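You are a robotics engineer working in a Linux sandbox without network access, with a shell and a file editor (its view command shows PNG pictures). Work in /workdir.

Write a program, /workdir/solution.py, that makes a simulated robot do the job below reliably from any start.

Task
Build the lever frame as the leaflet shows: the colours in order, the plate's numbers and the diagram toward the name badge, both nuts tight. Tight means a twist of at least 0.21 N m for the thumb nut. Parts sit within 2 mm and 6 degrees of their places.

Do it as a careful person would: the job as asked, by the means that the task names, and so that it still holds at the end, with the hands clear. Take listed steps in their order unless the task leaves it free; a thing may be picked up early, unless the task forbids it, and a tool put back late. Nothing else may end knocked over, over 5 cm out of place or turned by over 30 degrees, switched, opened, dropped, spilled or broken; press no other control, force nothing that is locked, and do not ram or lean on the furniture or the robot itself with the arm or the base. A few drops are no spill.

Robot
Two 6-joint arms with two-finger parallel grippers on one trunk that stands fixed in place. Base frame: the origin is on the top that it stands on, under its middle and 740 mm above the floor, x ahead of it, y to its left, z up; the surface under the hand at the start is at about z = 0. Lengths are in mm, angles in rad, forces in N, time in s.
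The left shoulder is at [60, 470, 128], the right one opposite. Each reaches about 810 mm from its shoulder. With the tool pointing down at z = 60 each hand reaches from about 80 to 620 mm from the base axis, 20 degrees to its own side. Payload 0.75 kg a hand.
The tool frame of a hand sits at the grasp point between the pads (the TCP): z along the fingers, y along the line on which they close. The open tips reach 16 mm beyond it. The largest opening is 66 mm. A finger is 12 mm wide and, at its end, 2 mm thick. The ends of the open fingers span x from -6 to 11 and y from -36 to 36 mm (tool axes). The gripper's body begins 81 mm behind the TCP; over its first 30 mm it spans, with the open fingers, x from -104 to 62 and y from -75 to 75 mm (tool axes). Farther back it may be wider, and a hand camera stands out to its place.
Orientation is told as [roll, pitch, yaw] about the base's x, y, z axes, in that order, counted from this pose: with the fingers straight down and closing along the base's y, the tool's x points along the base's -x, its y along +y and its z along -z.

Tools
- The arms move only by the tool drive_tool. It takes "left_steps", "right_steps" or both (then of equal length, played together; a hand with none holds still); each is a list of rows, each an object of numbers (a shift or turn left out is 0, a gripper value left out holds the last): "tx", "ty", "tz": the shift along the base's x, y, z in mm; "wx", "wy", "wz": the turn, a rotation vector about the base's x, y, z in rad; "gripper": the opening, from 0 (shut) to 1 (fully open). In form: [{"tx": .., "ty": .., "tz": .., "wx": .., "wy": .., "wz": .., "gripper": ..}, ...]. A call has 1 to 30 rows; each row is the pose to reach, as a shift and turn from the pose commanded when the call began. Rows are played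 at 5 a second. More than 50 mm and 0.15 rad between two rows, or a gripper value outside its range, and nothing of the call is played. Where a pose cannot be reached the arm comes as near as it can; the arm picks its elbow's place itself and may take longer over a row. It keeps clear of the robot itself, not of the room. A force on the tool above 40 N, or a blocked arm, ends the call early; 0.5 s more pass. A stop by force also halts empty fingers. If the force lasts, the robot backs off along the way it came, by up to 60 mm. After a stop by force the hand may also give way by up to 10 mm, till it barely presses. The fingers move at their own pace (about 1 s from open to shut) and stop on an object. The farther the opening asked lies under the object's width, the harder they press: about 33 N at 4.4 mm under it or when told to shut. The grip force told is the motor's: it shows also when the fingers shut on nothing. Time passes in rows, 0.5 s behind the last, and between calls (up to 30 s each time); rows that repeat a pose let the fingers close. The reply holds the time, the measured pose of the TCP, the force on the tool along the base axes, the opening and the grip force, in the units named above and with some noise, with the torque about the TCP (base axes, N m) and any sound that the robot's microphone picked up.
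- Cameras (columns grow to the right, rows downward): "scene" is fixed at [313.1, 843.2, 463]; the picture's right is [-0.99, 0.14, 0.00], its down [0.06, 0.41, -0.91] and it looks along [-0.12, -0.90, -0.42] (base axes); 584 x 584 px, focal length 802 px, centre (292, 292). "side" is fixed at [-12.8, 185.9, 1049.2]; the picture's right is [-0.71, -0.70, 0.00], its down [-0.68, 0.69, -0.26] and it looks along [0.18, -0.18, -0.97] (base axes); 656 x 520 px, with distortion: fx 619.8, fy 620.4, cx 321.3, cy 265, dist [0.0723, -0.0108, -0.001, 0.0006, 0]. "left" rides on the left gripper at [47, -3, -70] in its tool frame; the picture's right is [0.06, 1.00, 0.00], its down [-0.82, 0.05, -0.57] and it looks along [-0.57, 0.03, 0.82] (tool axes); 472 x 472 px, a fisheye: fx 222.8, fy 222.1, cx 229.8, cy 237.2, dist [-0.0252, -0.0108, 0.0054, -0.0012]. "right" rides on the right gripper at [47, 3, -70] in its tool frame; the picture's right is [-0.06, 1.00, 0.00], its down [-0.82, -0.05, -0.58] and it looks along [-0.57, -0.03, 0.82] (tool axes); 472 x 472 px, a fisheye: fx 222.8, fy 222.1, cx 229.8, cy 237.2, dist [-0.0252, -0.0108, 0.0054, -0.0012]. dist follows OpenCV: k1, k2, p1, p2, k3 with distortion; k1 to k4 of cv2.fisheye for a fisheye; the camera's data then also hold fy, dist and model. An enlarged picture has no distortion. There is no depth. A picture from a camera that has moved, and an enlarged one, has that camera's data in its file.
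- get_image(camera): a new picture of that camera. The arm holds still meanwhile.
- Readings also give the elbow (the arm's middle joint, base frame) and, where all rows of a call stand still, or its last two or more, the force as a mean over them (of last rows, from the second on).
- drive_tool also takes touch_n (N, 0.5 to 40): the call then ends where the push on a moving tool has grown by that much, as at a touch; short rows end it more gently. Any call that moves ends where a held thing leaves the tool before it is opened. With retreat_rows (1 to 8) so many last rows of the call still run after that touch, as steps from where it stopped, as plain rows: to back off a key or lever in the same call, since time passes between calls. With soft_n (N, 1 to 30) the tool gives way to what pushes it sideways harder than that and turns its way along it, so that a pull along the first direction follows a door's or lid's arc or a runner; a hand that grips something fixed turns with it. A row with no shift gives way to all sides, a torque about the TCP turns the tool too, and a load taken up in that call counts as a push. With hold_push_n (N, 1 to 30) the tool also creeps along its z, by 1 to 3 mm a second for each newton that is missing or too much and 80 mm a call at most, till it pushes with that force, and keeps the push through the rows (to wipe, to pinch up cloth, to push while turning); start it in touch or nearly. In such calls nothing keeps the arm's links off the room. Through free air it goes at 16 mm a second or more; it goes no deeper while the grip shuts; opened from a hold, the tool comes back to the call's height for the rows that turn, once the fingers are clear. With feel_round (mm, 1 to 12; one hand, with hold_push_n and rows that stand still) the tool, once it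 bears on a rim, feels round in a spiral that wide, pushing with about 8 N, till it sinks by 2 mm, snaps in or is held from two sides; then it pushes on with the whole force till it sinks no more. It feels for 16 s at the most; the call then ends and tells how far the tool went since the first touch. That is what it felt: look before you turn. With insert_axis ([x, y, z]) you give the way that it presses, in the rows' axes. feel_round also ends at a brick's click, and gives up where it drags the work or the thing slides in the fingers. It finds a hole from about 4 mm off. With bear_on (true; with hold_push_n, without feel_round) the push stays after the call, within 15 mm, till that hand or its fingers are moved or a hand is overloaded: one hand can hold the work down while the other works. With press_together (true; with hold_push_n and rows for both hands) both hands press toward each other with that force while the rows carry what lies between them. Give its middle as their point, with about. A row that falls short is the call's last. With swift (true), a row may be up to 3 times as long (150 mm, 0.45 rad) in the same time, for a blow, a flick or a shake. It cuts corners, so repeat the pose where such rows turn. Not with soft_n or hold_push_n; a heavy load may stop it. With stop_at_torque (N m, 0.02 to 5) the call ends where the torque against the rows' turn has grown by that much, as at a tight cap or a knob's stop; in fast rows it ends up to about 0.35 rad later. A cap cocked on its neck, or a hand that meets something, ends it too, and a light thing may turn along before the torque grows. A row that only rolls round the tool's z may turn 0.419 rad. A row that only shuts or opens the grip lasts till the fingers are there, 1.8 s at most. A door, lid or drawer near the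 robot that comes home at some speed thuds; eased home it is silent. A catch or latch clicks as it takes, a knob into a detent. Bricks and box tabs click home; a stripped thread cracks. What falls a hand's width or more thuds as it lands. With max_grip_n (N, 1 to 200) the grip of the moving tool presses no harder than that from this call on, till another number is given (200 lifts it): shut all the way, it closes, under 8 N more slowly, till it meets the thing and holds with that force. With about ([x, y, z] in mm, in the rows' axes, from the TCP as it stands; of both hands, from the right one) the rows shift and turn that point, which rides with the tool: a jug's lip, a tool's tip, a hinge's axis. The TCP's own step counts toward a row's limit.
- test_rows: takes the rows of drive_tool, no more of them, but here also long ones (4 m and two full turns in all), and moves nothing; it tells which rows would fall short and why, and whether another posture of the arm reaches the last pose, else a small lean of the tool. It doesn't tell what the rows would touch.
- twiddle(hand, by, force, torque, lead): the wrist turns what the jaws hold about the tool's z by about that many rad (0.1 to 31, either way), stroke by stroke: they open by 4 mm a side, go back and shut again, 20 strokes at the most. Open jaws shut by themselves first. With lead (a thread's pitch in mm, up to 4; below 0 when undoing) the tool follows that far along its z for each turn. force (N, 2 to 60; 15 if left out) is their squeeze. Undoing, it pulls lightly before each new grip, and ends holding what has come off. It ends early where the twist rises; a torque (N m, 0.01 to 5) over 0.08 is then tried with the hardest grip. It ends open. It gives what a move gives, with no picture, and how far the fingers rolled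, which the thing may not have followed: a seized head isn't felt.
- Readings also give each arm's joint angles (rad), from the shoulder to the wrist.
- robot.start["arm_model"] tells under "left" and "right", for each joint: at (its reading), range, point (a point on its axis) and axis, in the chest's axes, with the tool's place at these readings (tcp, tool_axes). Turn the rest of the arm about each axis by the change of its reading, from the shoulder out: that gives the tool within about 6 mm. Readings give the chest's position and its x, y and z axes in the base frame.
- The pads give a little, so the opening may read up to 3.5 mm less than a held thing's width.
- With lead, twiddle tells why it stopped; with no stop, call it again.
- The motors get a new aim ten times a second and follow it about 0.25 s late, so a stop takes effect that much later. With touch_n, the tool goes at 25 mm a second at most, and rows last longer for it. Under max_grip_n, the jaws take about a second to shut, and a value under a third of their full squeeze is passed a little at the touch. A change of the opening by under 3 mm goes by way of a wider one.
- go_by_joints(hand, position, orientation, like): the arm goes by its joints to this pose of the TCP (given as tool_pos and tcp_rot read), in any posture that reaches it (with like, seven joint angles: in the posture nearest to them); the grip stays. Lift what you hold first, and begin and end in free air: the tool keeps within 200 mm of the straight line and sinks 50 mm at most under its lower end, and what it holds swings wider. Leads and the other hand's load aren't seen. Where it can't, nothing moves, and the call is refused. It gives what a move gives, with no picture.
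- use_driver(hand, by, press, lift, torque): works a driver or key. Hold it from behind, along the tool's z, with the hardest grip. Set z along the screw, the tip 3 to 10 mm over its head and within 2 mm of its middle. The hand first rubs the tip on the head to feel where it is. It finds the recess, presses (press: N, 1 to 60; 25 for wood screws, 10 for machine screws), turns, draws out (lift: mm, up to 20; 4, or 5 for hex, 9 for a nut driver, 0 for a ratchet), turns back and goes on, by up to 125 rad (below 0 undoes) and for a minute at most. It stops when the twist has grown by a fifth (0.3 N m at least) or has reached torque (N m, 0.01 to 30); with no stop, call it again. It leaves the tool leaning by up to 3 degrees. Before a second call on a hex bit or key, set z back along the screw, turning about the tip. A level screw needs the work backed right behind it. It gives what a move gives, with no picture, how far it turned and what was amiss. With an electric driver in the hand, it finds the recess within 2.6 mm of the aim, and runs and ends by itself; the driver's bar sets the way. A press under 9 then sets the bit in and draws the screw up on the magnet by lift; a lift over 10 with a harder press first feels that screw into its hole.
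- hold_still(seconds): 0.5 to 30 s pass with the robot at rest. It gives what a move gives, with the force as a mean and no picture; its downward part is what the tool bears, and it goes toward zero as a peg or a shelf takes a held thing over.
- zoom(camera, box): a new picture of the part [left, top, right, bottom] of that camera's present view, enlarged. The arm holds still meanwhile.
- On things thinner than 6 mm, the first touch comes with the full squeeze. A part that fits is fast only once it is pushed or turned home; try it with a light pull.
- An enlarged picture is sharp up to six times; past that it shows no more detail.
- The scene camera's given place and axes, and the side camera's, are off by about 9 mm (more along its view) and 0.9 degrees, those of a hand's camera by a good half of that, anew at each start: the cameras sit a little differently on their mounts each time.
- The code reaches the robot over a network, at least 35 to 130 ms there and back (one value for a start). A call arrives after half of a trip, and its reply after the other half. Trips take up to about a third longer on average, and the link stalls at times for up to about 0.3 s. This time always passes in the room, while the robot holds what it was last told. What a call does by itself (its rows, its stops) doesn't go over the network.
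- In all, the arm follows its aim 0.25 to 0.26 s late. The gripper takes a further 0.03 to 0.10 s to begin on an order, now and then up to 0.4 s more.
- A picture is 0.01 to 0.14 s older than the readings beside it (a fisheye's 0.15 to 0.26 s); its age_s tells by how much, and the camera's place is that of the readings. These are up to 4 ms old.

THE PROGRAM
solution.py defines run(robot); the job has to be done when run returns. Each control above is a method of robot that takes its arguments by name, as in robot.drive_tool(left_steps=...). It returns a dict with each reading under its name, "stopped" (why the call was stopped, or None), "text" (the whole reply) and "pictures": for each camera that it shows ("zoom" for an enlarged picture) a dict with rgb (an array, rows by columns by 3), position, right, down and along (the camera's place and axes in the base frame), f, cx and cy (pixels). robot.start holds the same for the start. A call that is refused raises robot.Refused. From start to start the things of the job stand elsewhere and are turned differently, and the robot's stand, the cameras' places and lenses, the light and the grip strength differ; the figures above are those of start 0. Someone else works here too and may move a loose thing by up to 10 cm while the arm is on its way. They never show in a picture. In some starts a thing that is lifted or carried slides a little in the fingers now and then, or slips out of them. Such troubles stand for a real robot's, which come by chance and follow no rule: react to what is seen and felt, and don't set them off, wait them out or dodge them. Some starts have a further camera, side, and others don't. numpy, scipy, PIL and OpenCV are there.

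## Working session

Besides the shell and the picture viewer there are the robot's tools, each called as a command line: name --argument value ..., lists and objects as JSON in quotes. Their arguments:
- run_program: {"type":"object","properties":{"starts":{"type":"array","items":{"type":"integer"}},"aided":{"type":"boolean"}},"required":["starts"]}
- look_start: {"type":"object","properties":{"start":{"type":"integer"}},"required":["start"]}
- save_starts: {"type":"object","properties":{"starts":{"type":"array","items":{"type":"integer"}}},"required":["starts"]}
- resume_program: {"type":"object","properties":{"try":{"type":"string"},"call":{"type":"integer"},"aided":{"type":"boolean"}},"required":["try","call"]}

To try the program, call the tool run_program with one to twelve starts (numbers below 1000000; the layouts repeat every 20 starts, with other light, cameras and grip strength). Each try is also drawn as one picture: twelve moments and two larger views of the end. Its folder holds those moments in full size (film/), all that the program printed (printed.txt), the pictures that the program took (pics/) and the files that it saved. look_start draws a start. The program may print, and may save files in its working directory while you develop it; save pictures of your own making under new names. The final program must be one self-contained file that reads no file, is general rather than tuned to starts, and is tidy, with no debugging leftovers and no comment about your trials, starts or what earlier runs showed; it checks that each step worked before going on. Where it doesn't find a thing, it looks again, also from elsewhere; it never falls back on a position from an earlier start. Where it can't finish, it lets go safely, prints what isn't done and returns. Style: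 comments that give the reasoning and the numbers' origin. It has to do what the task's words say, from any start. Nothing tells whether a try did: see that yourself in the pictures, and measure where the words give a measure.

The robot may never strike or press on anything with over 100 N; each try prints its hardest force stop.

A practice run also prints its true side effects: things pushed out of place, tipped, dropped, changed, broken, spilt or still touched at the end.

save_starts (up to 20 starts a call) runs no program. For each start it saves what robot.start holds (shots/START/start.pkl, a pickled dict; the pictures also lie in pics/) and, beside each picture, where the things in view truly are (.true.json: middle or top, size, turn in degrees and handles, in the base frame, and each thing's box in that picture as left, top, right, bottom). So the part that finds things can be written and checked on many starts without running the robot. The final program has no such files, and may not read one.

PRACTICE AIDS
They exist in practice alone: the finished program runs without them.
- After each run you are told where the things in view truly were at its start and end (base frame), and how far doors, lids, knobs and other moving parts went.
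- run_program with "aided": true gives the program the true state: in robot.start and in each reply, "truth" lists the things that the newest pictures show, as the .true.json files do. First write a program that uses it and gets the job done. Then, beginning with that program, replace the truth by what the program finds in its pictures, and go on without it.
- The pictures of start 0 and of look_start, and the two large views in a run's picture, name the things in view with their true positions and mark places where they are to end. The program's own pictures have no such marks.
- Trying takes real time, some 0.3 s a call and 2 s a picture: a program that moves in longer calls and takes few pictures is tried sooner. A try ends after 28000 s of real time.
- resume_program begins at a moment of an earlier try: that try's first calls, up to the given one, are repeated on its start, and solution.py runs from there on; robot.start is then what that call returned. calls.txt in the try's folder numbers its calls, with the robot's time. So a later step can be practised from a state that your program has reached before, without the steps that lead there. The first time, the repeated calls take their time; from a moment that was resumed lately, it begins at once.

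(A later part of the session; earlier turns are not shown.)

```bash
cd /workdir; cat src/p3_arm.py src/p4_bench.py
```

```text
# ----------------------------------------------------------------------------------------------
# An arm: its readings are some degrees off and its joints stick, and this layer hides both
# ----------------------------------------------------------------------------------------------

JOINTS = [0, 1, 3, 4, 5, 6]     # the readings list seven joints, but the third never moves
WIDEST = 66.0                   # the gripper's largest opening
TIPS = 16.0                     # how far the fingertips reach beyond the TCP
WRIST = 171.0                   # how far the wrist lies behind the TCP
LONGEST_REACH = 596.0           # from shoulder to wrist; at 606 the elbow is straight
SHORT_REACH = 240.0             # folded up further, the hand may meet its own upper arm
POINTING_DOWN = np.diag([-1.0, 1.0, -1.0, 1.0])
# In tool axes: the description's figures, with the decimals that the cameras' data give.
CAMERA_PLACES = {"left": (47.25, -2.85, -70), "right": (47.25, 2.85, -70)}
# A joint stays this far (rad) behind its aim, whichever way it goes: measured by going to and fro.
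# The shoulder's lag, and its droop under the arm's weight, grow with the reach; these are for 400 mm.
FRICTION_LAG = np.array([2.5, 11.5, 5.5, 1.5, 2.0, 1.0]) / 1000
DROOP = np.array([0, -35, 0, 0, 0, 0]) / 1000
# Roughly the mm that the fingertips go for one rad of each joint.
LEVERAGE = np.array([500, 500, 350, 190, 190, 50])


class Trouble(Exception):
    """A step did not work; the message says what was seen or felt."""


class Lost(Trouble):
    """A thing was not found, though the hands looked all over the table."""


def hand_at(x, y, z, yaw=0.0):
    """Fingers down; at yaw 0 they close along y and the camera is on the robot's side."""
    return standing(x, y, z, yaw) @ POINTING_DOWN


def roll_of(tool):
    """How far the hand is turned about the vertical, whatever its lean."""
    m = tool @ POINTING_DOWN
    return np.arctan2(m[1, 0] - m[0, 1], m[0, 0] + m[1, 1])


def line(a, b, pace, turn=0.11):
    """Hand poses from a (left out) to b, pace mm and turn rad apart at the most.

    The wrist's roll has an end, so the hand never turns through the yaw of 180 degrees."""
    rolls = roll_of(a), roll_of(b)
    a, b = (moved(m, (0, 0, 0, 0, 0, -roll)) for m, roll in zip((a, b), rolls))
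    step, roll = difference(b, a), rolls[1] - rolls[0]
    angle = np.hypot(roll, np.linalg.norm(step[3:]))
    count = int(np.ceil(max(np.linalg.norm(step[:3]) / pace, angle / turn, 1)))
    return [moved(moved(a, step * t), (0, 0, 0, 0, 0, rolls[0] + roll * t))
            for t in np.arange(1, count + 1) / count]


def camera_of(picture):
    return from_axes(picture["right"], picture["down"], picture["along"], picture["position"])


class Arm:
    """All poses that go in and out are true ones, as far as offsets and mount are known."""

    def __init__(self, robot, side):
        self.robot, self.side = robot, side
        model, chest = robot.start["arm_model"][side], np.array(robot.start["chest position"])
        self.home = np.array(model["at"])[JOINTS]
        self.points = np.array(model["point"])[JOINTS] + chest
        self.axes = unit(np.array(model["axis"])[JOINTS])
        self.limits = np.array(model["range"])[JOINTS]
        self.home_tool = from_axes(*model["tool_axes"], model["tcp"] + chest)
        self.offsets = np.zeros(6)      # true joint angles less read ones
        self.joints = self.home         # as read
        self.bias = np.zeros(3)
        reply = robot.hold_still(seconds=0.5)
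        self.note(reply)
        self.lens = robot.get_image(camera=side)["pictures"][side]
        self.mount = self.told_mount = inverse(self.read) @ camera_of(self.lens)    # in tool axes
        # The hand's position is read with a steady error of a mm or so, but the camera's is not.
        self.bias = self.read[:3, :3] @ (CAMERA_PLACES[side] - self.told_mount[:3, 3])
        self.told_mount[:3, 3] = CAMERA_PLACES[side]
        self.note(reply)
        # The pose last commanded: the hand starts out told to point straight down, and sags from it.
        self.aim = hand_at(*self.read[:3, 3])
        if np.linalg.norm(difference(self.aim, self.read)) > 0.05:
            self.aim = self.read
        self.heading = np.zeros(6)      # the way each joint went last
        self.sag, self.drag = np.zeros(6), np.zeros(6)      # what is learned beyond droop and lag
        self.sag = self.solve(self.aim, self.joints) - self.joints - self.lead(self.joints)
        self.usual_sag = self.sag
        self.goal = self.joints         # where the last move was to end

    def forward(self, joints):
        """The tool's pose at these joint angles, and how it changes with each of them."""
        m, axes, points = np.eye(4), [], []
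        for axis, point, angle in zip(self.axes, self.points, joints - self.home):
            axes.append(m[:3, :3] @ axis)
            points.append(apply(m, point))
            m = m @ pose(point, axis * angle) @ pose(-point)
        m = m @ self.home_tool
        return m, np.vstack([np.cross(axes, m[:3, 3] - points).T, np.transpose(axes)])

    def solve(self, target, joints):
        for _ in range(40):
            m, rates = self.forward(joints)
            step = np.linalg.lstsq(rates, difference(target, m), rcond=None)[0]
            size = np.abs(step).max()
            joints = joints + step * min(1, 0.3 / max(size, 1e-9))
            if size < 1e-4:
                return joints
        raise Trouble(f"the {self.side} arm cannot reach {np.round(target[:3, 3])}")

    def posture(self, target, margin):
        """The joint angles for this pose in the usual posture, if they keep margin from their ends.

        In line with the forearm the wrist cannot turn the hand sideways, so that counts as an end."""
        joints = self.home
        try:
            for step in line(self.home_tool, target, 400, 0.8):
                joints = self.solve(step, joints)
        except Trouble:
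            return None
        joints = joints - self.offsets
        spare = np.r_[joints - self.limits[:, 0], self.limits[:, 1] - joints, (joints[4] - 0.15) / 3]
        return joints if spare.min() > margin and abs(joints[3]) < 1.7 - margin else None

    def reaches(self, target):
        """Whether the hand gets there, with room for small corrections. Near a roll of half a turn,
        one of those would send it round the other way."""
        reach = np.linalg.norm(apply(target, (0, 0, -WRIST)) - self.points[1])
        joints = self.posture(target, 0.1) if reach < LONGEST_REACH else None
        if joints is None or abs(roll_of(target)) > 2.8:
            return False
        if reach > SHORT_REACH:
            return True
        aim = self.forward(joints + self.lead(joints))[0]
        rows = [self.row(raised(aim, z)) for z in (100, -10)]          # 10 mm lower, to be sure
        return "short" not in self.robot.test_rows(**{self.side + "_steps": rows})["text"]

    def row(self, aim):
        return dict(zip(("tx", "ty", "tz", "wx", "wy", "wz"), difference(aim, self.aim).tolist()))

    def note(self, reply):
        roll, pitch, yaw = reply[self.side + "_tcp_rot"]
        self.read = (standing(*(reply[self.side + "_tool_pos"] - self.bias), yaw)
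                     @ pose(turn=(0, pitch, 0)) @ pose(turn=(roll, 0, 0)) @ POINTING_DOWN)
        # The pose is told more finely than the joint angles, which only pick the posture.
        self.joints = self.solve(self.read, np.array(reply[self.side + "_joint angles"])[JOINTS])
        self.gap = reply[self.side + "_finger_gap"]
        self.torque = reply[self.side + "_ft_torque"][2]       # about the vertical

    @property
    def pose(self):
        return self.forward(self.joints + self.offsets)[0]

    def lead(self, joints):
        """How far each joint's aim must lie from these angles for it to come to rest on them."""
        reach = np.linalg.norm((apply(self.forward(joints)[0], (0, 0, -110)) - self.points[1])[:2]) / 400
        lag = FRICTION_LAG * [1, reach, 1, 1, 1, 1] + self.drag
        return self.sag + DROOP * reach + lag * self.heading

    def play(self, aims, grip=None, squeeze=200):
        """Sets the fingers' opening, then sends the aims; a step too long for one row takes several."""
        path = [self.aim]
        for aim in aims:
            path += line(path[-1], aim, 48, 0.14)
        path = path[grip is None:]              # a first row that stands still waits for the fingers
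        while path:
            some, path, options = path[:30], path[30:], {}
            rows = [self.row(aim) for aim in some]
            if grip is not None:
                rows[0]["gripper"], options["max_grip_n"] = min(grip / WIDEST, 1.0), squeeze
            reply = self.robot.drive_tool(**{self.side + "_steps": rows}, **options)
            gap = self.gap if grip is None else 0
            self.note(reply)
            self.aim, grip = some[-1], None
            behind = difference(self.aim, self.read)
            if reply["stopped"] or np.linalg.norm(behind[:3]) > 45 or np.linalg.norm(behind[3:]) > 0.25:
                self.lose_aim()
                raise Trouble(f"the {self.side} arm: {reply['stopped'] or 'it fell short'}")
            if self.gap < gap - 3:
                raise Trouble(f"the {self.side} hand's load has turned or slipped")

    def lose_aim(self):
        """After the robot has moved by itself its aim is not known; it lies near the reading."""
        self.aim, self.goal = self.read, self.joints
        self.heading = np.zeros(6)
        self.sag = self.usual_sag = self.sag - self.lead(self.joints)

    def move(self, *targets, pace=35, grip=None, touching=False, rest=1):
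        """Straight lines through the targets, at pace mm a row.

        Each joint's aim leads by its friction lag. What lag is left at the end is learned, unless
        the hand is touching something: then it is the push (about 1 N a mm)."""
        joints, aims = (self.goal if touching else self.joints), []
        here = self.forward(joints + self.offsets)[0]
        for target in targets:
            steps = line(here, target, pace)
            for step in steps:
                before = joints
                joints = self.solve(step, joints + self.offsets) - self.offsets
                going = np.abs(joints - before) * LEVERAGE * len(steps) > 0.25
                self.heading = np.where(going, np.sign(joints - before), self.heading)
                aims.append(self.forward(joints + self.lead(joints))[0])
            if pace > 15 and target is not targets[-1]:
                aims.append(aims[-1])           # at speed the arm would cut the corner
            here = target
        self.goal = joints
        self.play(aims + aims[-1:] * rest, grip)
        if touching:
            return
        missed = self.goal - self.joints        # part of it is chance, so only part is made up for
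        if pace > 10:
            self.sag, self.drag = self.sag + 0.5 * missed, 0.5 * self.drag
        else:
            self.sag = self.sag + 0.4 * missed
            self.drag = np.clip(self.drag + 0.4 * missed * self.heading, -FRICTION_LAG, FRICTION_LAG)
        # No joint sags by 1 degree more than usual: that much is an error in the aim as noted here.
        excess = self.sag - np.clip(self.sag, self.usual_sag - 0.017, self.usual_sag + 0.017)
        if excess.any():
            self.sag = self.sag - excess
            self.aim = self.forward(self.solve(self.aim, self.joints) - excess)[0]

    def settle(self, target, within=0.7, point=(0, 0, TIPS), height=1.5, turn=0.015, tries=8):
        """Corrects till this point of the tool is where target puts it: sideways, and in height."""
        for _ in range(tries):
            tool, rates = self.forward(self.joints + self.offsets)
            off = apply(target, point) - apply(tool, point)
            if np.abs(difference(target, tool)[3:]).max() > turn:
                self.move(target, pace=10)
            elif np.linalg.norm(off[:2]) > within or abs(off[2]) > height:
                # The wrist joints only move in jumps, so the big joints take up the rest; and the
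                # shoulder, which jumps too, is left alone if the others keep the height well enough.
                rates = rates[:3, :3] + np.cross(rates[3:, :3].T, tool[:3, :3] @ point).T
                change = np.zeros(6)
                change[[0, 2]] = np.linalg.lstsq(rates[:2, [0, 2]], off[:2], rcond=None)[0]
                if abs(off[2] - rates[2] @ change[:3]) > 0.8 * height:
                    change[:3] = np.linalg.solve(rates, off)
                self.move(self.forward(self.joints + self.offsets + change)[0], pace=10)
            else:
                return

    def twist(self, target, grip=None, squeeze=200):
        """Turns the hand on the spot, with no lead for friction: gripping again and again shakes
        the joints loose, and they would creep by all of the lead."""
        self.heading, aims = np.zeros(6), []
        for step in line(self.forward(self.goal + self.offsets)[0], target, 5, 0.135):
            self.goal = self.solve(step, self.goal + self.offsets) - self.offsets
            aims.append(self.forward(self.goal + self.lead(self.goal))[0])
        self.play(aims, grip, squeeze)

    def grip(self, opening):
        """Opens or shuts the fingers where they are."""
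        self.play([self.aim], opening)

    def look(self, points=None):
        """A view from the hand's camera: the whole picture, or enlarged to hold these points."""
        if points is None:
            picture = self.robot.get_image(camera=self.side)["pictures"][self.side]
        else:
            pixels = lens_pixels(self.lens, apply(inverse(self.pose @ self.mount), points))
            size = self.lens["rgb"].shape[0]
            low = np.clip(pixels.min(0) - 4, 0, size - 40)
            high = np.clip(pixels.max(0) + 4, low + 40, size)
            box = [int(edge) for edge in (*low, *high)]
            picture = self.robot.zoom(camera=self.side, box=box)["pictures"]["zoom"]
        # The arm may creep after a move; the camera's data say where it has got to.
        self.read = camera_of(picture) @ inverse(self.told_mount)
        self.joints = self.solve(self.read, self.joints)
        tool = self.pose
        return View(picture, tool @ self.mount, fingers_shape(self.gap).solids_at(tool))


def corners(place, x, y, z):
    return apply(place, [(a, b, c) for a in x for b in y for c in z])


def calibrate(arms, fingers, sightings):
    """Finds each arm's joint offsets and camera mount, and the base's pose, from what they saw.

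    fingers: for each arm, its fingers' fit in camera axes. sightings: (arm, its joints, the base's
    fit in camera axes). Returns the base's pose and each sighting's misfit, in sigmas."""
    # What to expect of the offsets (rad) and of the mount (mm, rad), from the robot's description.
    spread = np.tile([0.03, 0.01, 0.01, 0.05, 0.05, 0.05, 5, 5, 7, 0.007, 0.007, 0.007], len(arms))
    arm, joints, seen = sightings[0]
    first = arm.forward(joints + arm.offsets)[0] @ arm.mount @ seen.pose

    def take(x):
        for arm, own in zip(arms, (x[3:] * spread).reshape(-1, 12)):
            arm.offsets, arm.mount = own[:6], moved(arm.told_mount, own[6:])
        return standing(first[0, 3] + x[0], first[1, 3] + x[1], 0, yaw_of(first) + x[2] / 100)

    def misfit(seen, expected):
        # Beyond the picture's own error, the arm bends and the model errs by 0.3 mm and 0.1 degree.
        doubt = np.linalg.inv(seen.information + 1e-3 * np.eye(6)) + np.diag([0.3] * 3 + [0.0017] * 3) ** 2
        error = difference(inverse(seen.pose) @ expected, np.eye(4))
        return np.linalg.solve(np.linalg.cholesky(doubt), error)

    def misfits(x):
        base = take(x)
        of_base = [misfit(seen, inverse(arm.forward(joints + arm.offsets)[0] @ arm.mount) @ base)
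                   for arm, joints, seen in sightings]
        of_fingers = [misfit(seen, inverse(arm.mount)) for arm, seen in zip(arms, fingers)]
        return np.concatenate(of_base + of_fingers + [x[3:]])

    best = least_squares(misfits, np.zeros(3 + len(spread)), x_scale="jac", ftol=1e-4)
    return take(best.x), np.linalg.norm(best.fun[:6 * len(sightings)].reshape(-1, 6), axis=1)

# ----------------------------------------------------------------------------------------------
# The bench: where the things are, and the ways between them
# ----------------------------------------------------------------------------------------------

QUARTER = np.pi / 2


class Part:
    def __init__(self, name, shape, place):
        self.name, self.shape = name, shape
        self.carrier, self.local = None, place  # the hand or base it goes with, and its pose there
        self.fell = False                       # if so, it may lie any way round
        self.width = 0.0                        # the fingers' gap when they took it

    @property
    def pose(self):
        return self.carrier.pose @ self.local if self.carrier else self.local

    @pose.setter
    def pose(self, place):
        self.local = inverse(self.carrier.pose) @ place if self.carrier else place

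    def goes_with(self, carrier):
        place, self.carrier = self.pose, carrier
        self.pose = place


def heights(shape, place):
    return apply(place, shape.hull)[:, 2]


def headroom(tool):
    """How far the hand's body is over the table. Beyond the bare strip in front of the robot, only
    the fingers may go down among the boards' pegs and rims, which are 14 mm high."""
    hull = hand_shape(WIDEST).hull
    body = apply(tool, hull[hull[:, 2] < -40])
    return (body[:, 2] - 14 * (body[:, 0] > 160)).min()


class Bench:
    def __init__(self, robot):
        self.robot = robot
        self.arms = self.left, self.right = Arm(robot, "left"), Arm(robot, "right")
        self.known = []                         # the parts that have been seen, and not missed since

    def other(self, arm):
        return self.right if arm is self.left else self.left

    def load(self, arm):
        return next((part for part in self.known if part.carrier is arm), None)

    def blockers(self, but=None):
        solids = [part.shape.solids_at(part.pose) for part in self.known if part is not but]
        return np.concatenate([NOTHING] + solids)

    def room(self, arm, tool, gap, but=()):
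        """How far the hand at this pose, and what it holds, stay from everything but these things."""
        shape, load = hand_shape(round(gap)), self.load(arm)
        bodies = [(shape, tool)] + ([(load.shape, tool @ load.local)] if load else [])
        others = [(part.shape, part.pose) for part in self.known if part not in (load, *but)]
        others += [(LEAFLET, np.eye(4)), (TRUNK, np.eye(4))]
        others += [(hand_shape(WIDEST), hand.read) for hand in self.arms if hand not in (arm, *but)]
        gaps = [clearance(*body, *other) for body in bodies for other in others]
        return min(gaps + [headroom(tool)] + [heights(*body).min() for body in bodies[1:]])

    def in_the_clear(self, arm, tool, gap):
        """This pose, raised if need be till the hand and its load are out from among the levers."""
        above = (raised(tool, height) for height in range(0, 150, 10))
        return next((place for place in above if self.room(arm, place, gap) > 7), tool)

    def way(self, arm, target, gap, margin):
        """The corners of the shortest way there that keeps margin off all things, if there is one."""
        start = arm.pose
        ends = [(end[:3, 3], self.room(arm, end, gap)) for end in (start, target)]

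        @functools.cache
        def passes(i, j):
            poses, k = line(spots[i], spots[j], 5, 0.04), 0
            while k < len(poses):
                # Near its ends the way cannot be freer than they are.
                need = min(margin, *(room - 3 + 0.1 * np.linalg.norm(poses[k][:3, 3] - end)
                                     for end, room in ends))
                spare = self.room(arm, poses[k], gap) - need
                if spare < 0:
                    return False
                k += 1 + int(spare / 10)
            return all(arm.posture(place, 0.04) is not None for place in poses[5:-1:6])

        # Ways lead over things, or along the free strip between the work and the robot.
        aside = 130 if arm is self.left else -130
        spots = [start, target]
        upright = [hand_at(*end[:3, 3], roll_of(end)) for end in spots if end[2, 2] > -0.94]
        for end in spots + upright:
            rises = [0] + [z - end[2, 3] for z in range(80, 290, 34) if z > end[2, 3] + 10]
            spots += [pose((x, y, z)) @ end for x, y in ((0, 0), (-80, 0), (-80, aside), (0, aside))
                      for z in rises if (x or y or z) and (not x or end[0, 3] + x > 140)]
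        places = np.array([spot[:3, 3] for spot in spots])
        costs = np.linalg.norm(places[:, None] - places, axis=2) + 60      # corners take time too
        reaches = functools.cache(lambda i: i < 2 or arm.reaches(spots[i]))
        while True:
            before = dijkstra(costs, indices=0, return_predecessors=True)[1]
            if before[1] < 0:
                return None
            way = [1]
            while way[0]:
                way.insert(0, before[way[0]])
            for i, j in zip(way, way[1:]):
                if not reaches(j):
                    costs[:, j] = np.inf
                    break
                if not passes(i, j):
                    costs[i, j] = np.inf
                    break
            else:
                return [spots[i] for i in way[1:]]

    def travel(self, arm, target, grip=None):
        """At full pace the hand strays up to 10 mm from its line; through a narrow gap it goes slowly."""
        for margin, pace in ((15, 35), (6, 12)):
            way = self.way(arm, target, max(arm.gap, grip or 0), margin)
            if way:
                return arm.move(*way, pace=pace, grip=grip, rest=2)
        raise Trouble(f"the {arm.side} hand finds no free way")

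    def park(self, arm):
        """High over the board on its own side, the hand is out of the other one's way."""
        place = hand_at(290, 310 if arm is self.left else -310, 225)
        if np.linalg.norm(difference(place, arm.pose)[:3]) > 40:
            self.travel(arm, place)

    def back_off(self, arm):
        """Straight up is the way out of every socket and stud, and over whatever has fallen."""
        here = arm.pose
        upright = hand_at(*here[:3, 3], np.clip(roll_of(here), -2, 2))
        for tool, rise in itertools.product((here, upright), np.arange(205 - here[2, 3], 10, -20)):
            if arm.reaches(raised(tool, rise)):
                return arm.move(raised(tool, rise), pace=10)
```

```bash
cd /workdir; cat src/p5_watch.py
```

```text
# ----------------------------------------------------------------------------------------------
# Finding the parts, and keeping an eye on them
# ----------------------------------------------------------------------------------------------

PAD_X = 3.7                     # the middle of the fingertips, in tool axes
# The leaflet's levers 1 to 6, and their paint's red, green and blue as a share of the table's.
PAINTS = {"yellow": (0.98, 0.79, 0.20), "red": (0.80, 0.25, 0.22), "blue": (0.33, 0.42, 0.70),
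          "black": (0.29, 0.29, 0.30), "brown": (0.52, 0.36, 0.25), "white": (1.00, 1.00, 1.00)}
# Steel, brass and green paint: the ranges of red less green and of blue less green (see colour_at).
TINTS = {PILLAR: ((-0.12, 0.13), (-0.16, 0.2)), NUT: ((0.05, 0.5), (-1.7, -0.5)),
         PLATE: ((-0.5, -0.06), (-0.25, 0.15))}
# How a part that has toppled lies on the table.
TOPPLED = {LEVER: [pose((-17 * s, 0, 8.9), (0, s * QUARTER, 0)) for s in (1, -1)]
           + [pose((0, 17 * s, 21.8), (s * QUARTER, 0, 0)) for s in (1, -1)],
           PILLAR: [pose((-17, 0, 8.95), (0, QUARTER, 0))],
           NUT: [pose((-9, 0, 14.5), (0, QUARTER, 0)), pose((0, 0, NUT_TOP), (np.pi, 0, 0))]}
# A lever may also come to lean on a neighbour.
LEANING = {LEVER: [pose((-16 * s, 0, 14), (0, s * 1.15, 0)) for s in (1, -1)]}
# What a part can fall on: the table or a board, and the base; the plate or the studs; the levers.
FLOORS = {LEVER: (3, 20), DIAGRAM: (3, 20), PILLAR: (3, 20), NUT: (3, 20, 60), PLATE: (3, 20, 55, 72, 139)}
# Where a hand looks from: mm from the middle of what it looks at, and its yaw. The fingers hide a
# third of the view, and another third each time.
LOOKOUTS = [(25, 0, 0), (-30, 0, 0), (0, 45, -1.1), (0, -45, 1.1), (75, 0, 0)]


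def level(place, z):
    return standing(place[0, 3], place[1, 3], z, yaw_of(place))


def at_rest(view, shape, seen, z, within):
    """A pose as seen, less the picture's errors if that leaves it upright, or at height z as well.

    One picture tells the distance worst, so the shape gets to that height along the line of sight."""
    if tilt_of(seen) > min(0.07, 2 / np.abs(shape.hull[:, :2]).max()):
        return seen
    middle = apply(seen, shape.hull.mean(0))
    sight, rise = middle - view.camera[:3, 3], z - seen[2, 3]
    if abs(rise) < within:
        middle = middle + sight * rise / min(sight[2], -0.5 * np.linalg.norm(sight))
    return standing(*middle, yaw_of(seen)) @ pose(-shape.hull.mean(0))


def surroundings(points, place, margin=8):
    """A box round a part's points. Enlarged more than this, rounded edges are too broad to find."""
    low, high = points.min(0), points.max(0)
    x, y = ((min(low[i], -16) - margin, max(high[i], 16) + margin) for i in (0, 1))
    return corners(place, x, y, (low[2], high[2]))


def size_of(shape):
    return np.ptp(shape.hull, axis=0).max() / 2


def doubt(shape, sideways, height, tilt):
    """The spread for a fit. Its ends being off tells a shape's yaw; a pillar shows no yaw at all."""
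    yaw = {PILLAR: 0.001, NUT: 0.12}.get(shape, 0.4 * sideways / np.abs(shape.hull[:, :2]).max())
    return np.array([sideways, sideways, height, tilt, tilt, yaw])


def colour_at(view, spots, blockers):
    """The logarithms of the red, green and blue at these spots, as a share of the table's.

    The spots lie inside a part, so that they stay on it if its pose is a little off."""
    solids, pixels = np.concatenate([blockers, view.blockers]), view.pixels(spots)
    pixels = pixels[view.shows(spots, pixels) & ~hidden(view.camera[:3, 3], spots, solids)]
    if len(pixels) < 12:
        return np.full(3, np.nan)
    return np.log(np.median(view.colours(pixels), 0).clip(0) / view.white + 0.06)


def paint_of(view, place, blockers):
    """The name of a lever's colour, if its block and stem show one of the leaflet's."""
    spots = [(x, y, z) for x in (-5, 0, 5) for y in np.linspace(-17, 17, 6) for z in (17, 29)]
    spots = apply(place, spots + [(0, -2, z) for z in range(40, 86, 5)])
    # Of its own solids only the handle, which is of bare steel, counts as being in the way.
    paint = colour_at(view, spots, np.concatenate([LEVER.solids_at(place)[2:], blockers]))

    def distance(name):
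        off = paint - np.log(np.add(PAINTS[name], 0.06))
        return np.linalg.norm(off - 0.7 * off.mean())   # shade changes brightness more than hue

    name = min(PAINTS, key=distance)
    return name if distance(name) < 0.23 else None      # the two nearest paints are 0.47 apart


def looks_like(view, shape, place, blockers):
    """Whether the shape's own colour shows there. By its edges, an empty rim could be a pillar."""
    if shape not in TINTS:
        return True
    red, green, blue = colour_at(view, apply(place, (shape.hull + shape.hull.mean(0)) / 2), blockers)
    return all(low < tint < high for tint, (low, high) in zip((red - green, blue - green), TINTS[shape]))


class Watch(Bench):
    def __init__(self, robot):
        super().__init__(robot)
        # Till a part is seen, its pose only says where to begin looking: the base is in front of
        # the robot, the levers' board on the left and the fittings' board on the right.
        left, right = (standing(x, y, BOARD_TOP, -QUARTER) for x, y in ((265, 320), (225, -285)))
        self.base = Part("base", BASE, standing(280, 45, 0, -QUARTER))
        self.levers = [Part(f"{paint} lever", LEVER, left) for paint in PAINTS]
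        self.pillars = [Part("pillar", PILLAR, right) for _ in range(2)]
        self.nuts = [Part("nut", NUT, right) for _ in range(2)]
        self.plate, self.diagram = Part("plate", PLATE, right), Part("diagram", DIAGRAM, right)
        self.parts = self.levers + self.pillars + self.nuts + [self.plate, self.diagram]

    def look(self, arm, points=None):
        view, other = arm.look(points), self.other(arm)
        hand = hand_shape(round(other.gap)).solids_at(other.pose)
        view.blockers = np.concatenate([view.blockers, hand])
        return view

    def base_in(self, view):
        """The base's best fit in a view from above, wherever it stands within 110 mm."""
        yaws = yaw_of(self.base.pose) + np.radians(np.arange(-30, 31, 5))
        rests = [standing(0, 0, z) for z in (-12, 12)]      # an arm not yet calibrated errs as much
        guesses = search(view, BASE, rests, self.base.pose[:2, 3], 110, yaws, most=4)
        fits = [fit([view], BASE, guess, [6, 6, 12, 0.06, 0.06, 0.03], starts=2) for guess in guesses]
        return max(fits, key=lambda seen: seen.count, default=Fit(self.base.pose))

    def survey(self):
        """Calibrates both arms on the base, which each of them looks at from four sides or more."""
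        fingers, sightings = [], []
        for arm in self.arms:
            self.park(arm)
            shape = fingers_shape(arm.gap)
            shape.solids = NOTHING
            view = View(arm.look().lens, arm.told_mount)
            seen = fit([view], shape, np.eye(4), [5, 4, 7, 0.008, 0.008, 0.008])
            seen.pose = inverse(arm.told_mount) @ seen.pose
            arm.mount = inverse(seen.pose)
            fingers.append(seen)
        for arm, side in zip(self.arms, (1, -1)):
            own = []
            for x, y, z, yaw in ((300, 130, 210, 0), (270, 70, 150, -1.57), (290, 0, 150, 0),
                                 (220, 40, 180, 0.79), (240, 90, 200, -0.6), (310, 30, 200, 0.4)):
                if len(own) < 4:
                    arm.move(hand_at(x, 20 + side * y, z, side * yaw), rest=2)
                    view = arm.look()
                    seen = self.base_in(view)
                    seen.pose = inverse(view.camera) @ seen.pose
                    if seen.support > 0.7:
                        own.append((arm, arm.joints, seen))
            self.park(arm)
            if len(own) < 3:
                raise Trouble(f"the {arm.side} hand does not see the base")
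            sightings += own
        self.base.pose, misfits = calibrate(self.arms, fingers, sightings)
        say('survey', np.round(misfits.max(), 1), [round(float(f.support), 2) for f in fingers + [s[2] for s in sightings]], np.round(xyzw(self.base.pose), 1))
        if misfits.max() > 6:                   # a false sighting; true ones stay within 3 sigmas
            del sightings[misfits.argmax()]
            self.base.pose, misfits = calibrate(self.arms, fingers, sightings)
        if misfits.max() > 6:
            raise Trouble("the views of the base disagree")
        self.known.append(self.base)

    def lookouts(self, middle):
        """Takes an empty hand to one place after another over this spot, and then all over the
        table, and yields it and the middle of what it sees. At 205 mm it passes over everything."""
        elsewhere = [np.array([x, y]) for x in (170, 350) for y in range(-400, 401, 160)]
        elsewhere.sort(key=lambda spot: np.linalg.norm(spot - middle))
        tours = [(middle, lookout) for lookout in LOOKOUTS] + [(spot, LOOKOUTS[0]) for spot in elsewhere]
        for spot, (x, y, yaw) in tours:
            tool = hand_at(max(spot[0] + x, 190), spot[1] + y, 205, yaw)
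            for arm in self.arms[::1 if spot[1] > 0 else -1]:
                if not self.load(arm) and arm.reaches(tool):
                    self.park(self.other(arm))
                    if self.room(arm, tool, WIDEST) > 10:
                        self.travel(arm, tool, WIDEST)
                        yield arm, spot
                        break

    def vacant(self, shape, place):
        """Whether a shape could be there: not in the room of a known thing, and not in mid-air."""
        on_base = np.abs(apply(inverse(self.base.pose) @ place, shape.hull))[:, :2] < BASE.hull.max(0)[:2]
        if heights(shape, place).min() > PLATE_REST + 8 and not on_base.all(1).any():
            return False
        core = apply(place, 0.8 * shape.hull + 0.2 * shape.hull.mean(0))
        solids = np.concatenate([self.blockers(), LEAFLET.solids, TRUNK.solids])
        return (solids[..., :3] @ core.T + solids[..., 3:] < 0).all(1).any(0).mean() < 0.1

    def which(self, view, parts, place):
        """The one of these parts, all of one shape, that this pose in the view can be."""
        parts = [part for part in parts if part not in self.known]
        if parts and parts[0].shape is LEVER:
            paint = paint_of(view, place, self.blockers())
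            parts = [part for part in parts if part.name == f"{paint} lever"]
        return parts[0] if parts and self.vacant(parts[0].shape, place) else None

    def spot(self, arm, view, middle, parts, fallen):
        """Poses of these parts, all of one shape, that are guessed in the whole view and borne out
        by an enlarged one; the best come first."""
        shape, blockers = parts[0].shape, self.blockers()
        if fallen:
            rests = [raised(rest, z) for rest in [np.eye(4)] + TOPPLED.get(shape, []) for z in FLOORS[shape]]
            rests += LEANING.get(shape, [])
            yaws, spread = np.arange(0, 360, 10), doubt(shape, 3.5, 3.5, min(0.1, 6 / size_of(shape)))
            guesses = [parts[0].pose] + [level(parts[0].pose, z) for z in FLOORS[shape]]
        else:
            rests = [standing(0, 0, PLATE_REST if shape is PLATE else BOARD_TOP)]
            yaws = np.arange(-130, -49, 5 if shape in (PLATE, DIAGRAM) else 10)
            spread, guesses = doubt(shape, 3, 3, 0.005), []

        def possible(place):
            return self.vacant(shape, place) and (not fallen or looks_like(view, shape, place, blockers))

        guesses += search(view, shape, rests, middle, 175, np.radians(yaws), blockers,
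                          10 + 2 * len(parts), possible)
        pivot = shape.hull.mean(0)
        fits = [fit([view], shape, guess, spread, blockers, pivot, starts=2) for guess in guesses]
        tried, proved = [], []
        for guess in sorted(fits, key=lambda guess: -guess.score):
            if (guess.support > 0.45 and len(tried) < len(parts) + (4 if fallen else 2)
                    and all(apart(guess.pose, other, shape) for other in tried)
                    and possible(guess.pose) and self.which(view, parts, guess.pose)):
                tried.append(guess.pose)
                close = self.look(arm, surroundings(shape.hull, guess.pose))
                seen = fit([close], shape, guess.pose, spread * [0.6, 0.6, 1, 1, 1, 1], blockers, pivot)
                say('   spot', parts[0].name.split()[-1], int(fallen), round(guess.support, 2), round(guess.count), '->', round(seen.support, 2), round(seen.weakest, 2), round(seen.count), np.round(xyzw(seen.pose)))
                # Along the rim of a board or of a sheet, a shape's edges fit one way only.
                if seen.weakest > 0.42 and seen.count > 30:
                    proved.append(seen)
        return [seen.pose for seen in sorted(proved, key=lambda seen: -seen.support)]

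    def examine(self, shape, place):
        """One picture tells badly how high a fallen part lies, how it leans and which way round it
        is; four from different sides tell it well. Returns its pose, or None if they don't show it."""
        pivot, blockers = shape.hull.mean(0), self.blockers()
        views = [self.look(arm, surroundings(shape.hull, place, 14))
                 for arm, _ in itertools.islice(self.lookouts(apply(place, pivot)[:2]), 4)]
        spread, best = doubt(shape, 5, 5, min(0.13, 8 / size_of(shape))), Fit(place)
        turned = pose((0, 0, 2 * pivot[2]), (np.pi, 0, 0)) if shape is NUT else standing(0, 0, 0, np.pi)
        for turn, share in ((np.eye(4), 1), (turned, 1), (np.eye(4), 0.5), (turned, 0.5)):
            seen = fit(views, shape, best.pose @ turn, share * spread, blockers, pivot)
            say('     examine', round(seen.support, 2), round(seen.weakest, 2), round(seen.score), np.round(xyzw(seen.pose)), round(np.degrees(tilt_of(seen.pose))))
            if seen.score > best.score and heights(shape, seen.pose).min() > -3.5:
                best = seen
        return at_rest(views[0], shape, best.pose, 0, 0) if best.support > 0.55 else None

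    def note(self, view, parts, place):
        part = self.which(view, parts, place)
        if part:
            say('FOUND', part.name, np.round(xyzw(place), 1))
            part.carrier, part.pose, part.fell = None, place, False
            self.known.append(part)

    def find(self, parts):
        """Looks for parts that lie near each other, till all are found."""
        missing = [part for part in parts if part not in self.known]
        if not missing:
            return
        for k, (arm, middle) in enumerate(self.lookouts(missing[0].pose[:2, 3])):
            view, doubtful = self.look(arm), []
            # The big shapes go first, since they hide others. A part that is not known to have
            # fallen gets two looks as an upright one, before any way of lying counts.
            for fallen, shape in itertools.product((False, True), (DIAGRAM, PLATE, LEVER, PILLAR, NUT)):
                alike = [part for part in missing if part.shape is shape and part not in self.known
                         and (part.fell == fallen or fallen and k >= 2)]
                for place in self.spot(arm, view, middle, alike, fallen) if alike else []:
                    if fallen:
                        doubtful.append((alike, place))
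                    else:
                        z = PLATE_REST if shape is PLATE else BOARD_TOP
                        self.note(view, alike, at_rest(view, shape, place, z, 12))
            for alike, place in doubtful[:4]:
                place = self.examine(alike[0].shape, place) if self.which(view, alike, place) else None
                if place is not None:
                    self.note(view, alike, place)
            missing = [part for part in missing if part not in self.known]
            if not missing:
                return
        raise Lost("not found: " + ", ".join(part.name for part in missing))

    def find_base(self):
        for arm, _ in self.lookouts(self.base.pose[:2, 3]):
            seen = self.base_in(self.look(arm))
            say('BASE', round(seen.support, 2), np.round(xyzw(seen.pose), 1))
            if seen.support > 0.6:
                self.base.pose = level(seen.pose, 0)
                return self.known.append(self.base)
        raise Lost("not found: base")

    def forget(self, part, fell=False):
        part.goes_with(None)
        part.fell = fell or tilt_of(part.pose) > 0.1
        self.known.remove(part)

    def miss(self, part, why):
        self.forget(part)
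        raise Trouble(f"the {part.name} {why}")

    def refit(self, views, part, guess, spread, pivot=(0, 0, 0), floor=0):
        """A part's fit near guess, or five times as far off if it fits clearly better there.

        The rounded edges' highlights look like the part farther away, so it must stay over floor."""
        blockers = self.blockers(part)
        seen = fit(views, part.shape, guess, spread, blockers, pivot)
        if seen.support < 0.85:
            farther = fit(views, part.shape, guess, 5 * np.array(spread), blockers, pivot)
            lowest = heights(part.shape, farther.pose).min()
            if farther.support > seen.support + 0.08 and lowest > floor - 4:
                say('   wide', round(seen.support, 2), round(farther.support, 2))
                return farther
        return seen

    def glance(self, arm, part):
        """A close look at a part that nothing holds. Notes where it is, and returns the fit."""
        close = self.look(arm, surroundings(part.shape.hull, part.pose))
        spread = doubt(part.shape, 2, 1.5, 0.003 if tilt_of(part.pose) < 0.01 else 0.015)
        seen = self.refit([close], part, part.pose, spread)
        say('check', part.name, round(seen.support, 2), np.round(xyzw(inverse(part.pose) @ seen.pose), 1))
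        if seen.support > 0.55:
            # From above, the height of a tall thing is seen badly, and hardly matters.
            within = {LEVER: 4.5, DIAGRAM: 9}.get(part.shape, 2.5)
            part.pose = at_rest(close, part.shape, seen.pose, part.pose[2, 3], within)
        return seen

    def locate_base(self, views, near):
        """Notes where the base is; the fit is to be best near this point."""
        pivot = apply(inverse(self.base.pose), near) * [1, 1, 0]
        seen = self.refit(views, self.base, level(self.base.pose, 0),
                          [1.5, 1.5, 1, 0.003, 0.003, 0.006], pivot)
        say('   base', round(seen.support, 2), round(seen.shown), np.round(xyzw(inverse(self.base.pose) @ seen.pose), 1))
        if seen.shown < 40:                     # the plate can hide nearly all of it
            return
        if seen.support < 0.45:
            self.miss(self.base, "is not where it was")
        self.base.pose = seen.pose

    def sight(self, arm, mark=None, eye=None):
        """Notes how the held part sits in the fingers, and where the base is if mark is a point of it.

        eye: the hand that looks, if it is the other one."""
        part, eye = self.load(arm), eye or arm
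        # The part can slide on the pads and swing about the line between them, but hardly otherwise.
        across = np.abs(part.local[1, :3]) > 0.7
        spread = np.r_[np.where(across, 0.4, 1.0), np.where(across, 0.03, 0.007)]
        if part.shape in ROUND_SHAPES:
            spread[5] = doubt(part.shape, 1, 1, 1)[5]
        pads = apply(inverse(part.local), (PAD_X, 0, TIPS - 3))
        hull = part.shape.hull
        for margin in (8, 35):
            points = surroundings(hull[hull[:, 2] < 40] if eye is arm else hull, part.pose, margin)
            if mark is not None:
                points = np.vstack([points, corners(self.base.pose @ pose(mark), *[span(8)] * 3)])
            close = self.look(eye, points)
            seen = self.refit([close], part, part.pose, spread * (1 + (eye is not arm)), pads)
            say('sight', part.name, round(seen.support, 2), np.round(xyzw(inverse(part.pose) @ seen.pose), 1), arm.gap)
            if seen.support > 0.5:
                part.pose = seen.pose
                if mark is not None:
                    self.locate_base([close, self.look(eye)], part.pose[:3, 3])
                return
        part.fell = True
        raise Trouble(f"the {part.name} is not seen in the fingers")

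    def height(self, part, place=None):
        """How high the highest point of a part's foot is on the base."""
        foot = part.shape.hull * [1, 1, 0]
        return apply(inverse(self.base.pose) @ (part.pose if place is None else place), foot)[:, 2].max()

    def confirm(self, eye, part, seat, within):
        """Looks whether a part that was let go sits at seat on the base. Returns how much higher it is."""
        close = self.look(eye, surroundings(part.shape.hull, self.base.pose @ seat))
        self.locate_base([close, self.look(eye)], part.pose[:3, 3])
        place, spread = self.base.pose @ seat, doubt(part.shape, 0.5, 2, 0)
        spread[3:5] = np.minimum(1 / np.abs(part.shape.hull[:, 1::-1]).max(0), 0.02)
        seen = self.refit([close], part, place, spread, floor=place[2, 3])
        off = apply(inverse(place), seen.pose[:3, 3])
        say('CONFIRM', part.name, round(seen.support, 2), np.round(xyzw(inverse(place) @ seen.pose), 1), round(self.height(part, seen.pose) - seat[2, 3], 1))
        if seen.support < 0.5:
            self.miss(part, "is not seen in its place")
        if self.height(part, seen.pose) > seat[2, 3] + within or np.linalg.norm(off[:2]) > 3:
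            part.pose = seen.pose
            raise Trouble(f"the {part.name} does not sit in its place")
        part.carrier, part.local = self.base, seat
        return off[2]
```

```bash
cd /workdir; cat src/p6_handle.py
```

```text
# ----------------------------------------------------------------------------------------------
# Taking a part, however it has come to lie, and getting over mishaps
# ----------------------------------------------------------------------------------------------

TWELVE = np.arange(12) * np.pi / 6
# The hold for fitting a shape: the tool's pose in its axes, and its width between the fingers.
HOLDS = {
    LEVER: (hand_at(0, PAD_X - 2, 97, QUARTER), 6),
    PILLAR: (hand_at(PAD_X, 0, PILLAR_TOP + 3), 18),
    # Off its middle, so that the camera comes down beyond the last lever.
    PLATE: (hand_at(55, 0, TIPS - 2, np.pi), 50),
    NUT: (hand_at(PAD_X, 0, TIPS + 2.5), 29),
    # It hangs from its middle; the hand leans, or the wrist would not reach as far as the groove.
    DIAGRAM: (pose((15, 0, DIAGRAM_TOP - 4), (0, 0.5, 0)) @ hand_at(0, 0, 0, np.pi), 5)}
# Where else the fingertips can take a shape: a point of it, and each yaw with the width there.
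PINCHES = {
    LEVER: ((0, -2, 55), [(0, 11), (QUARTER, 6), (np.pi, 11), (-QUARTER, 6)]),
    PILLAR: ((0, 0, 22), [(yaw, 18) for yaw in TWELVE]),
    PLATE: ((0, 0, 3), [(0, 50), (np.pi, 50)]),
    NUT: ((0, 0, 9), [(yaw, 29) for yaw in TWELVE]),
    DIAGRAM: ((0, 0, DIAGRAM_TOP - 15), [(0, 5), (np.pi, 5)])}
# Spots on the bare strip of table between the robot and the work; both hands reach the first ones.
SPARE_SPOTS = [(165, 15), (150, -50), (150, 80), (135, 150), (135, -100), (110, 210), (110, -170),
               (110, 280), (110, -250), (95, 100), (95, -70)]


def holds(shape):
    tool, width = HOLDS[shape]
    return [(standing(0, 0, 0, yaw) @ tool, width) for yaw in (TWELVE if shape in ROUND_SHAPES else [0])]


def pinches(shape, leans):
    """Makeshift holds, with the hand leaning either way and the tips 5 mm beyond the point."""
    point, sides = PINCHES[shape]
    return [(standing(*point, yaw) @ pose(turn=(0, way * lean, 0)) @ hand_at(PAD_X, 0, TIPS - 5), width)
            for yaw, width in sides for lean in leans for way in (1, -1)]


@functools.cache
def grasps_by_rank(shape):
    """First the holds for fitting. Then those that can stand the part on the table: at 0.8 rad the
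    hand leans as much on taking a lying part as on standing it up. Last, those that only move it,
    or lay a nut that is upside down on its side."""
    standing_up = [pinch for pinch in pinches(shape, (0.1, 0.35, 0.8, 0.92))
                   if headroom(pose((-200, 0, 0)) @ pinch[0]) > 2]
    return holds(shape), standing_up, pinches(shape, (1.25, QUARTER, 2.22, 2.35, 2.48))


class Handling(Watch):
    def worth(self, arm, tool, gap, part, least):
        """How handy this pose of the hand is; -inf if it leans too far or has less room than least."""
        if tool[2, 2] > -0.55 or abs(tool[2, 1]) > 0.4:
            return -np.inf
        room = self.room(arm, tool, gap, (part, self.other(arm)))       # that one will step aside
        if room <= least:
            return -np.inf
        return min(room, 12) - 3 * abs(roll_of(tool)) - 8 * tool[2, 2] - 30 * abs(tool[2, 1])

    def choose(self, arm, part, place, grasps, least=-3):
        """The handiest of these grasps of a part at place, with its width and the fingers' opening."""
        floor = heights(part.shape, place).min()
        for spare in (22, 10):                  # between two levers there is room for 10 mm only
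            options = []
            for grasp, width in grasps:
                tool, opening = place @ grasp, min(width + spare, WIDEST)
                if floor < PLATE_REST - 6:      # on a flat surface, the tips stay just above it
                    tips = corners(tool, span(5, PAD_X), [0], [TIPS])
                    tool = raised(tool, max(0, floor + 1 - tips[:, 2].min()))
                options.append((self.worth(arm, tool, opening, part, least), tool, width, opening))
            for worth, tool, width, opening in sorted(options, key=lambda option: -option[0]):
                if worth > -np.inf and arm.reaches(tool) and arm.reaches(raised(tool, 50)):
                    return inverse(place) @ tool, width, opening
        return None

    def take(self, arm, part, ranks=3):
        """Picks a part up with the best grasp there is, with this hand if it can, and returns which."""
        places = [part.pose]
        if part.shape is PILLAR and tilt_of(part.pose) > 1:             # its two ends are alike
            places.append(part.pose @ pose((0, 0, PILLAR_TOP), (np.pi, 0, 0)))
        for grasps in grasps_by_rank(part.shape)[:ranks]:
            for hand, place in itertools.product((arm, self.other(arm)), places):
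                choice = self.choose(hand, part, place, grasps)
                if choice:
                    part.pose = place
                    self.grasp(hand, part, *choice)
                    here = hand.pose
                    hand.move(raised(here, 16), pace=6, rest=0)     # gently off its peg or rim
                    hand.move(self.in_the_clear(hand, raised(here, 32), hand.gap), pace=20)
                    return hand
        return None

    def grasp(self, arm, part, grasp, width, opening):
        self.park(self.other(arm))
        over = heights(part.shape, part.pose).max() - apply(part.pose @ grasp, (0, 0, TIPS))[2]
        self.travel(arm, self.in_the_clear(arm, raised(part.pose @ grasp, over + 18), opening), opening)
        if self.glance(arm, part).support <= 0.55:
            self.miss(part, "is not where it was")
        tool = part.pose @ grasp
        arm.move(pose((0, 0, arm.pose[2, 3] - tool[2, 3])) @ tool, raised(tool, over), tool, pace=12)
        arm.settle(tool, 0.9)
        arm.grip(0)
        say('gap', arm.gap, np.round(xyzw(inverse(tool) @ arm.pose), 1))
        if not width - 3.5 < arm.gap < width + 2:           # the pads give by up to 3.5 mm
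            self.miss(part, f"is {width} mm wide, but the fingers closed to {arm.gap:.0f} mm")
        part.goes_with(arm)
        part.width = arm.gap
        # The fingers draw the part into their middle.
        part.local[1, 3] -= apply(part.local, apply(grasp, (0, 0, TIPS)))[1]

    def hold(self, arm):
        """The tool's pose in the axes of the part that it holds."""
        part = self.load(arm)
        grasp = inverse(part.local)
        if part.shape in ROUND_SHAPES:          # however a round part is turned, the hand is not
            grasp = standing(0, 0, 0, -roll_of(grasp)) @ grasp
        return grasp

    def let_go(self, arm, wider, rise):
        self.load(arm).goes_with(None)
        arm.grip(min(arm.gap + wider, WIDEST))
        if rise:
            arm.move(raised(arm.pose, rise), pace=12)

    def spare_place(self, arm, taker, spots):
        """Where to put the held part, upright if it can be, so that taker gets a better hold of it."""
        part = self.load(arm)
        fitting, standing_up, _ = grasps_by_rank(part.shape)
        rests = [(np.eye(4), fitting)] + [(rest, standing_up) for rest in TOPPLED.get(part.shape, [])]
        grasp = self.hold(arm)
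        for rest, wanted in rests:
            if part.shape in ROUND_SHAPES and abs(rest[2, 2]) < 0.5:    # it lies on any of its sides
                rest = min((rest @ standing(0, 0, 0, yaw) for yaw in TWELVE), key=lambda m: (m @ grasp)[2, 2])
            for spot in spots:
                places = [standing(*spot, 0, yaw) @ rest for yaw in TWELVE]
                options = [(self.worth(arm, raised(place @ grasp, 8), arm.gap + 16, None, 7), place)
                           for place in places]
                for worth, place in sorted(options, key=lambda option: -option[0]):
                    if worth > -np.inf and arm.reaches(place @ grasp):
                        part.carrier, local = None, part.local
                        fits = not taker or self.choose(taker, part, place, wanted, 4)
                        part.carrier, part.local = arm, local
                        if fits:
                            return place
        raise Trouble(f"there is no room to put the {part.name} down")

    def set_down(self, arm, taker, spots=SPARE_SPOTS):
        """With no taker the part is only to be got rid of, and goes down by touch instead of by sight."""
        part = self.load(arm)
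        self.park(self.other(arm))
        place = self.spare_place(arm, taker, spots)

        def at(z):
            return raised(place, z) @ self.hold(arm)

        self.travel(arm, at(35))
        if taker:
            self.sight(arm)
            arm.move(at(5), pace=12)
            arm.settle(at(5), 2, tries=2)
        for z in [-1.5] if taker else range(27, -2, -4):
            arm.move(at(z), touching=True, pace=2)
            if arm.pose[2, 3] > at(z)[2, 3] + 4:
                break
        top = heights(part.shape, place).max() - apply(arm.pose, (0, 0, TIPS))[2]
        self.let_go(arm, 16, max(top, 0) + 25)
        part.pose = pose((*(part.pose - place)[:2, 3], 0)) @ place
        if part.fell or tilt_of(place) > 0.1:   # it may have rolled or toppled
            self.forget(part, fell=True)

    def loose_neighbours(self, part, within):
        """The parts near this one that are neither held nor fitted, the nearest first."""
        def distance(other):
            return clearance(part.shape, part.pose, other.shape, other.pose)

        return sorted((other for other in self.known if other.carrier is None
                       and other not in (part, self.base) and distance(other) < within), key=distance)

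    def make_way(self, arm, part):
        """The hand is 160 mm wide, so to get at a part among others it puts the nearest one aside."""
        spots = sorted(SPARE_SPOTS, key=lambda spot: -np.linalg.norm(spot - part.pose[:2, 3]))
        for other in self.loose_neighbours(part, 110):
            hand = other.shape is not PLATE and self.take(arm, other, ranks=1)
            if hand:
                self.set_down(hand, hand, spots)
                if tilt_of(part.pose) > 0.1:    # it may have leaned on that one
                    self.forget(part)
                return
        self.miss(part, "lies where no hand can get at it")

    def fetch(self, arm, part):
        """Gets the part into this hand, in the hold for fitting it. If it lies out of the hand's
        reach, as the left stud's parts do, or has toppled, it goes by way of the table."""
        for _ in range(9):
            if part.carrier is arm:
                off = difference(self.hold(arm), HOLDS[part.shape][0])
                if np.linalg.norm(off[:3]) < 20 and np.linalg.norm(off[3:]) < 0.2:
                    return self.park(self.other(arm))
            for hand in self.arms:
                if self.load(hand):
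                    self.set_down(hand, arm if part.carrier is hand else hand)
            self.find([part])
            if not self.take(arm, part):
                self.make_way(arm, part)
        raise Trouble(f"the {arm.side} hand gets no good hold of the {part.name}")

    def free_fingers(self, arm):
        """Notes what has become of the hand's load, and backs the hand off, open if it is empty."""
        arm.note(self.robot.hold_still(seconds=0.5))
        load = self.load(arm)
        if load and arm.gap < 1.5:
            self.forget(load, fell=True)
        elif load and abs(arm.gap - load.width) > 3:
            load.fell = True
        if not self.load(arm) and arm.gap < WIDEST - 10:
            arm.grip(arm.gap + 10)
        self.back_off(arm)

    def recover(self, part):
        """After a mishap with this part: frees the hands, and looks at what may have moved."""
        for arm in self.arms:
            self.free_fingers(arm)
        if self.base not in self.known:
            self.find_base()
        for arm in self.arms:
            if self.load(arm) and self.load(arm).fell:
                self.set_down(arm, None)
        if part.carrier in self.arms:
            return
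        # What fell may have knocked others over, and the stop for it comes some 130 mm late.
        near = self.loose_neighbours(part, 200 if part.fell else 80)
        for arm, _ in itertools.islice(self.lookouts(part.pose[:2, 3]), bool(near)):
            for other in near:
                if 0 < self.glance(arm, other).support <= 0.4:
                    self.forget(other, part.fell)
        self.find([part] + [other for other in self.parts if other is not part])
```

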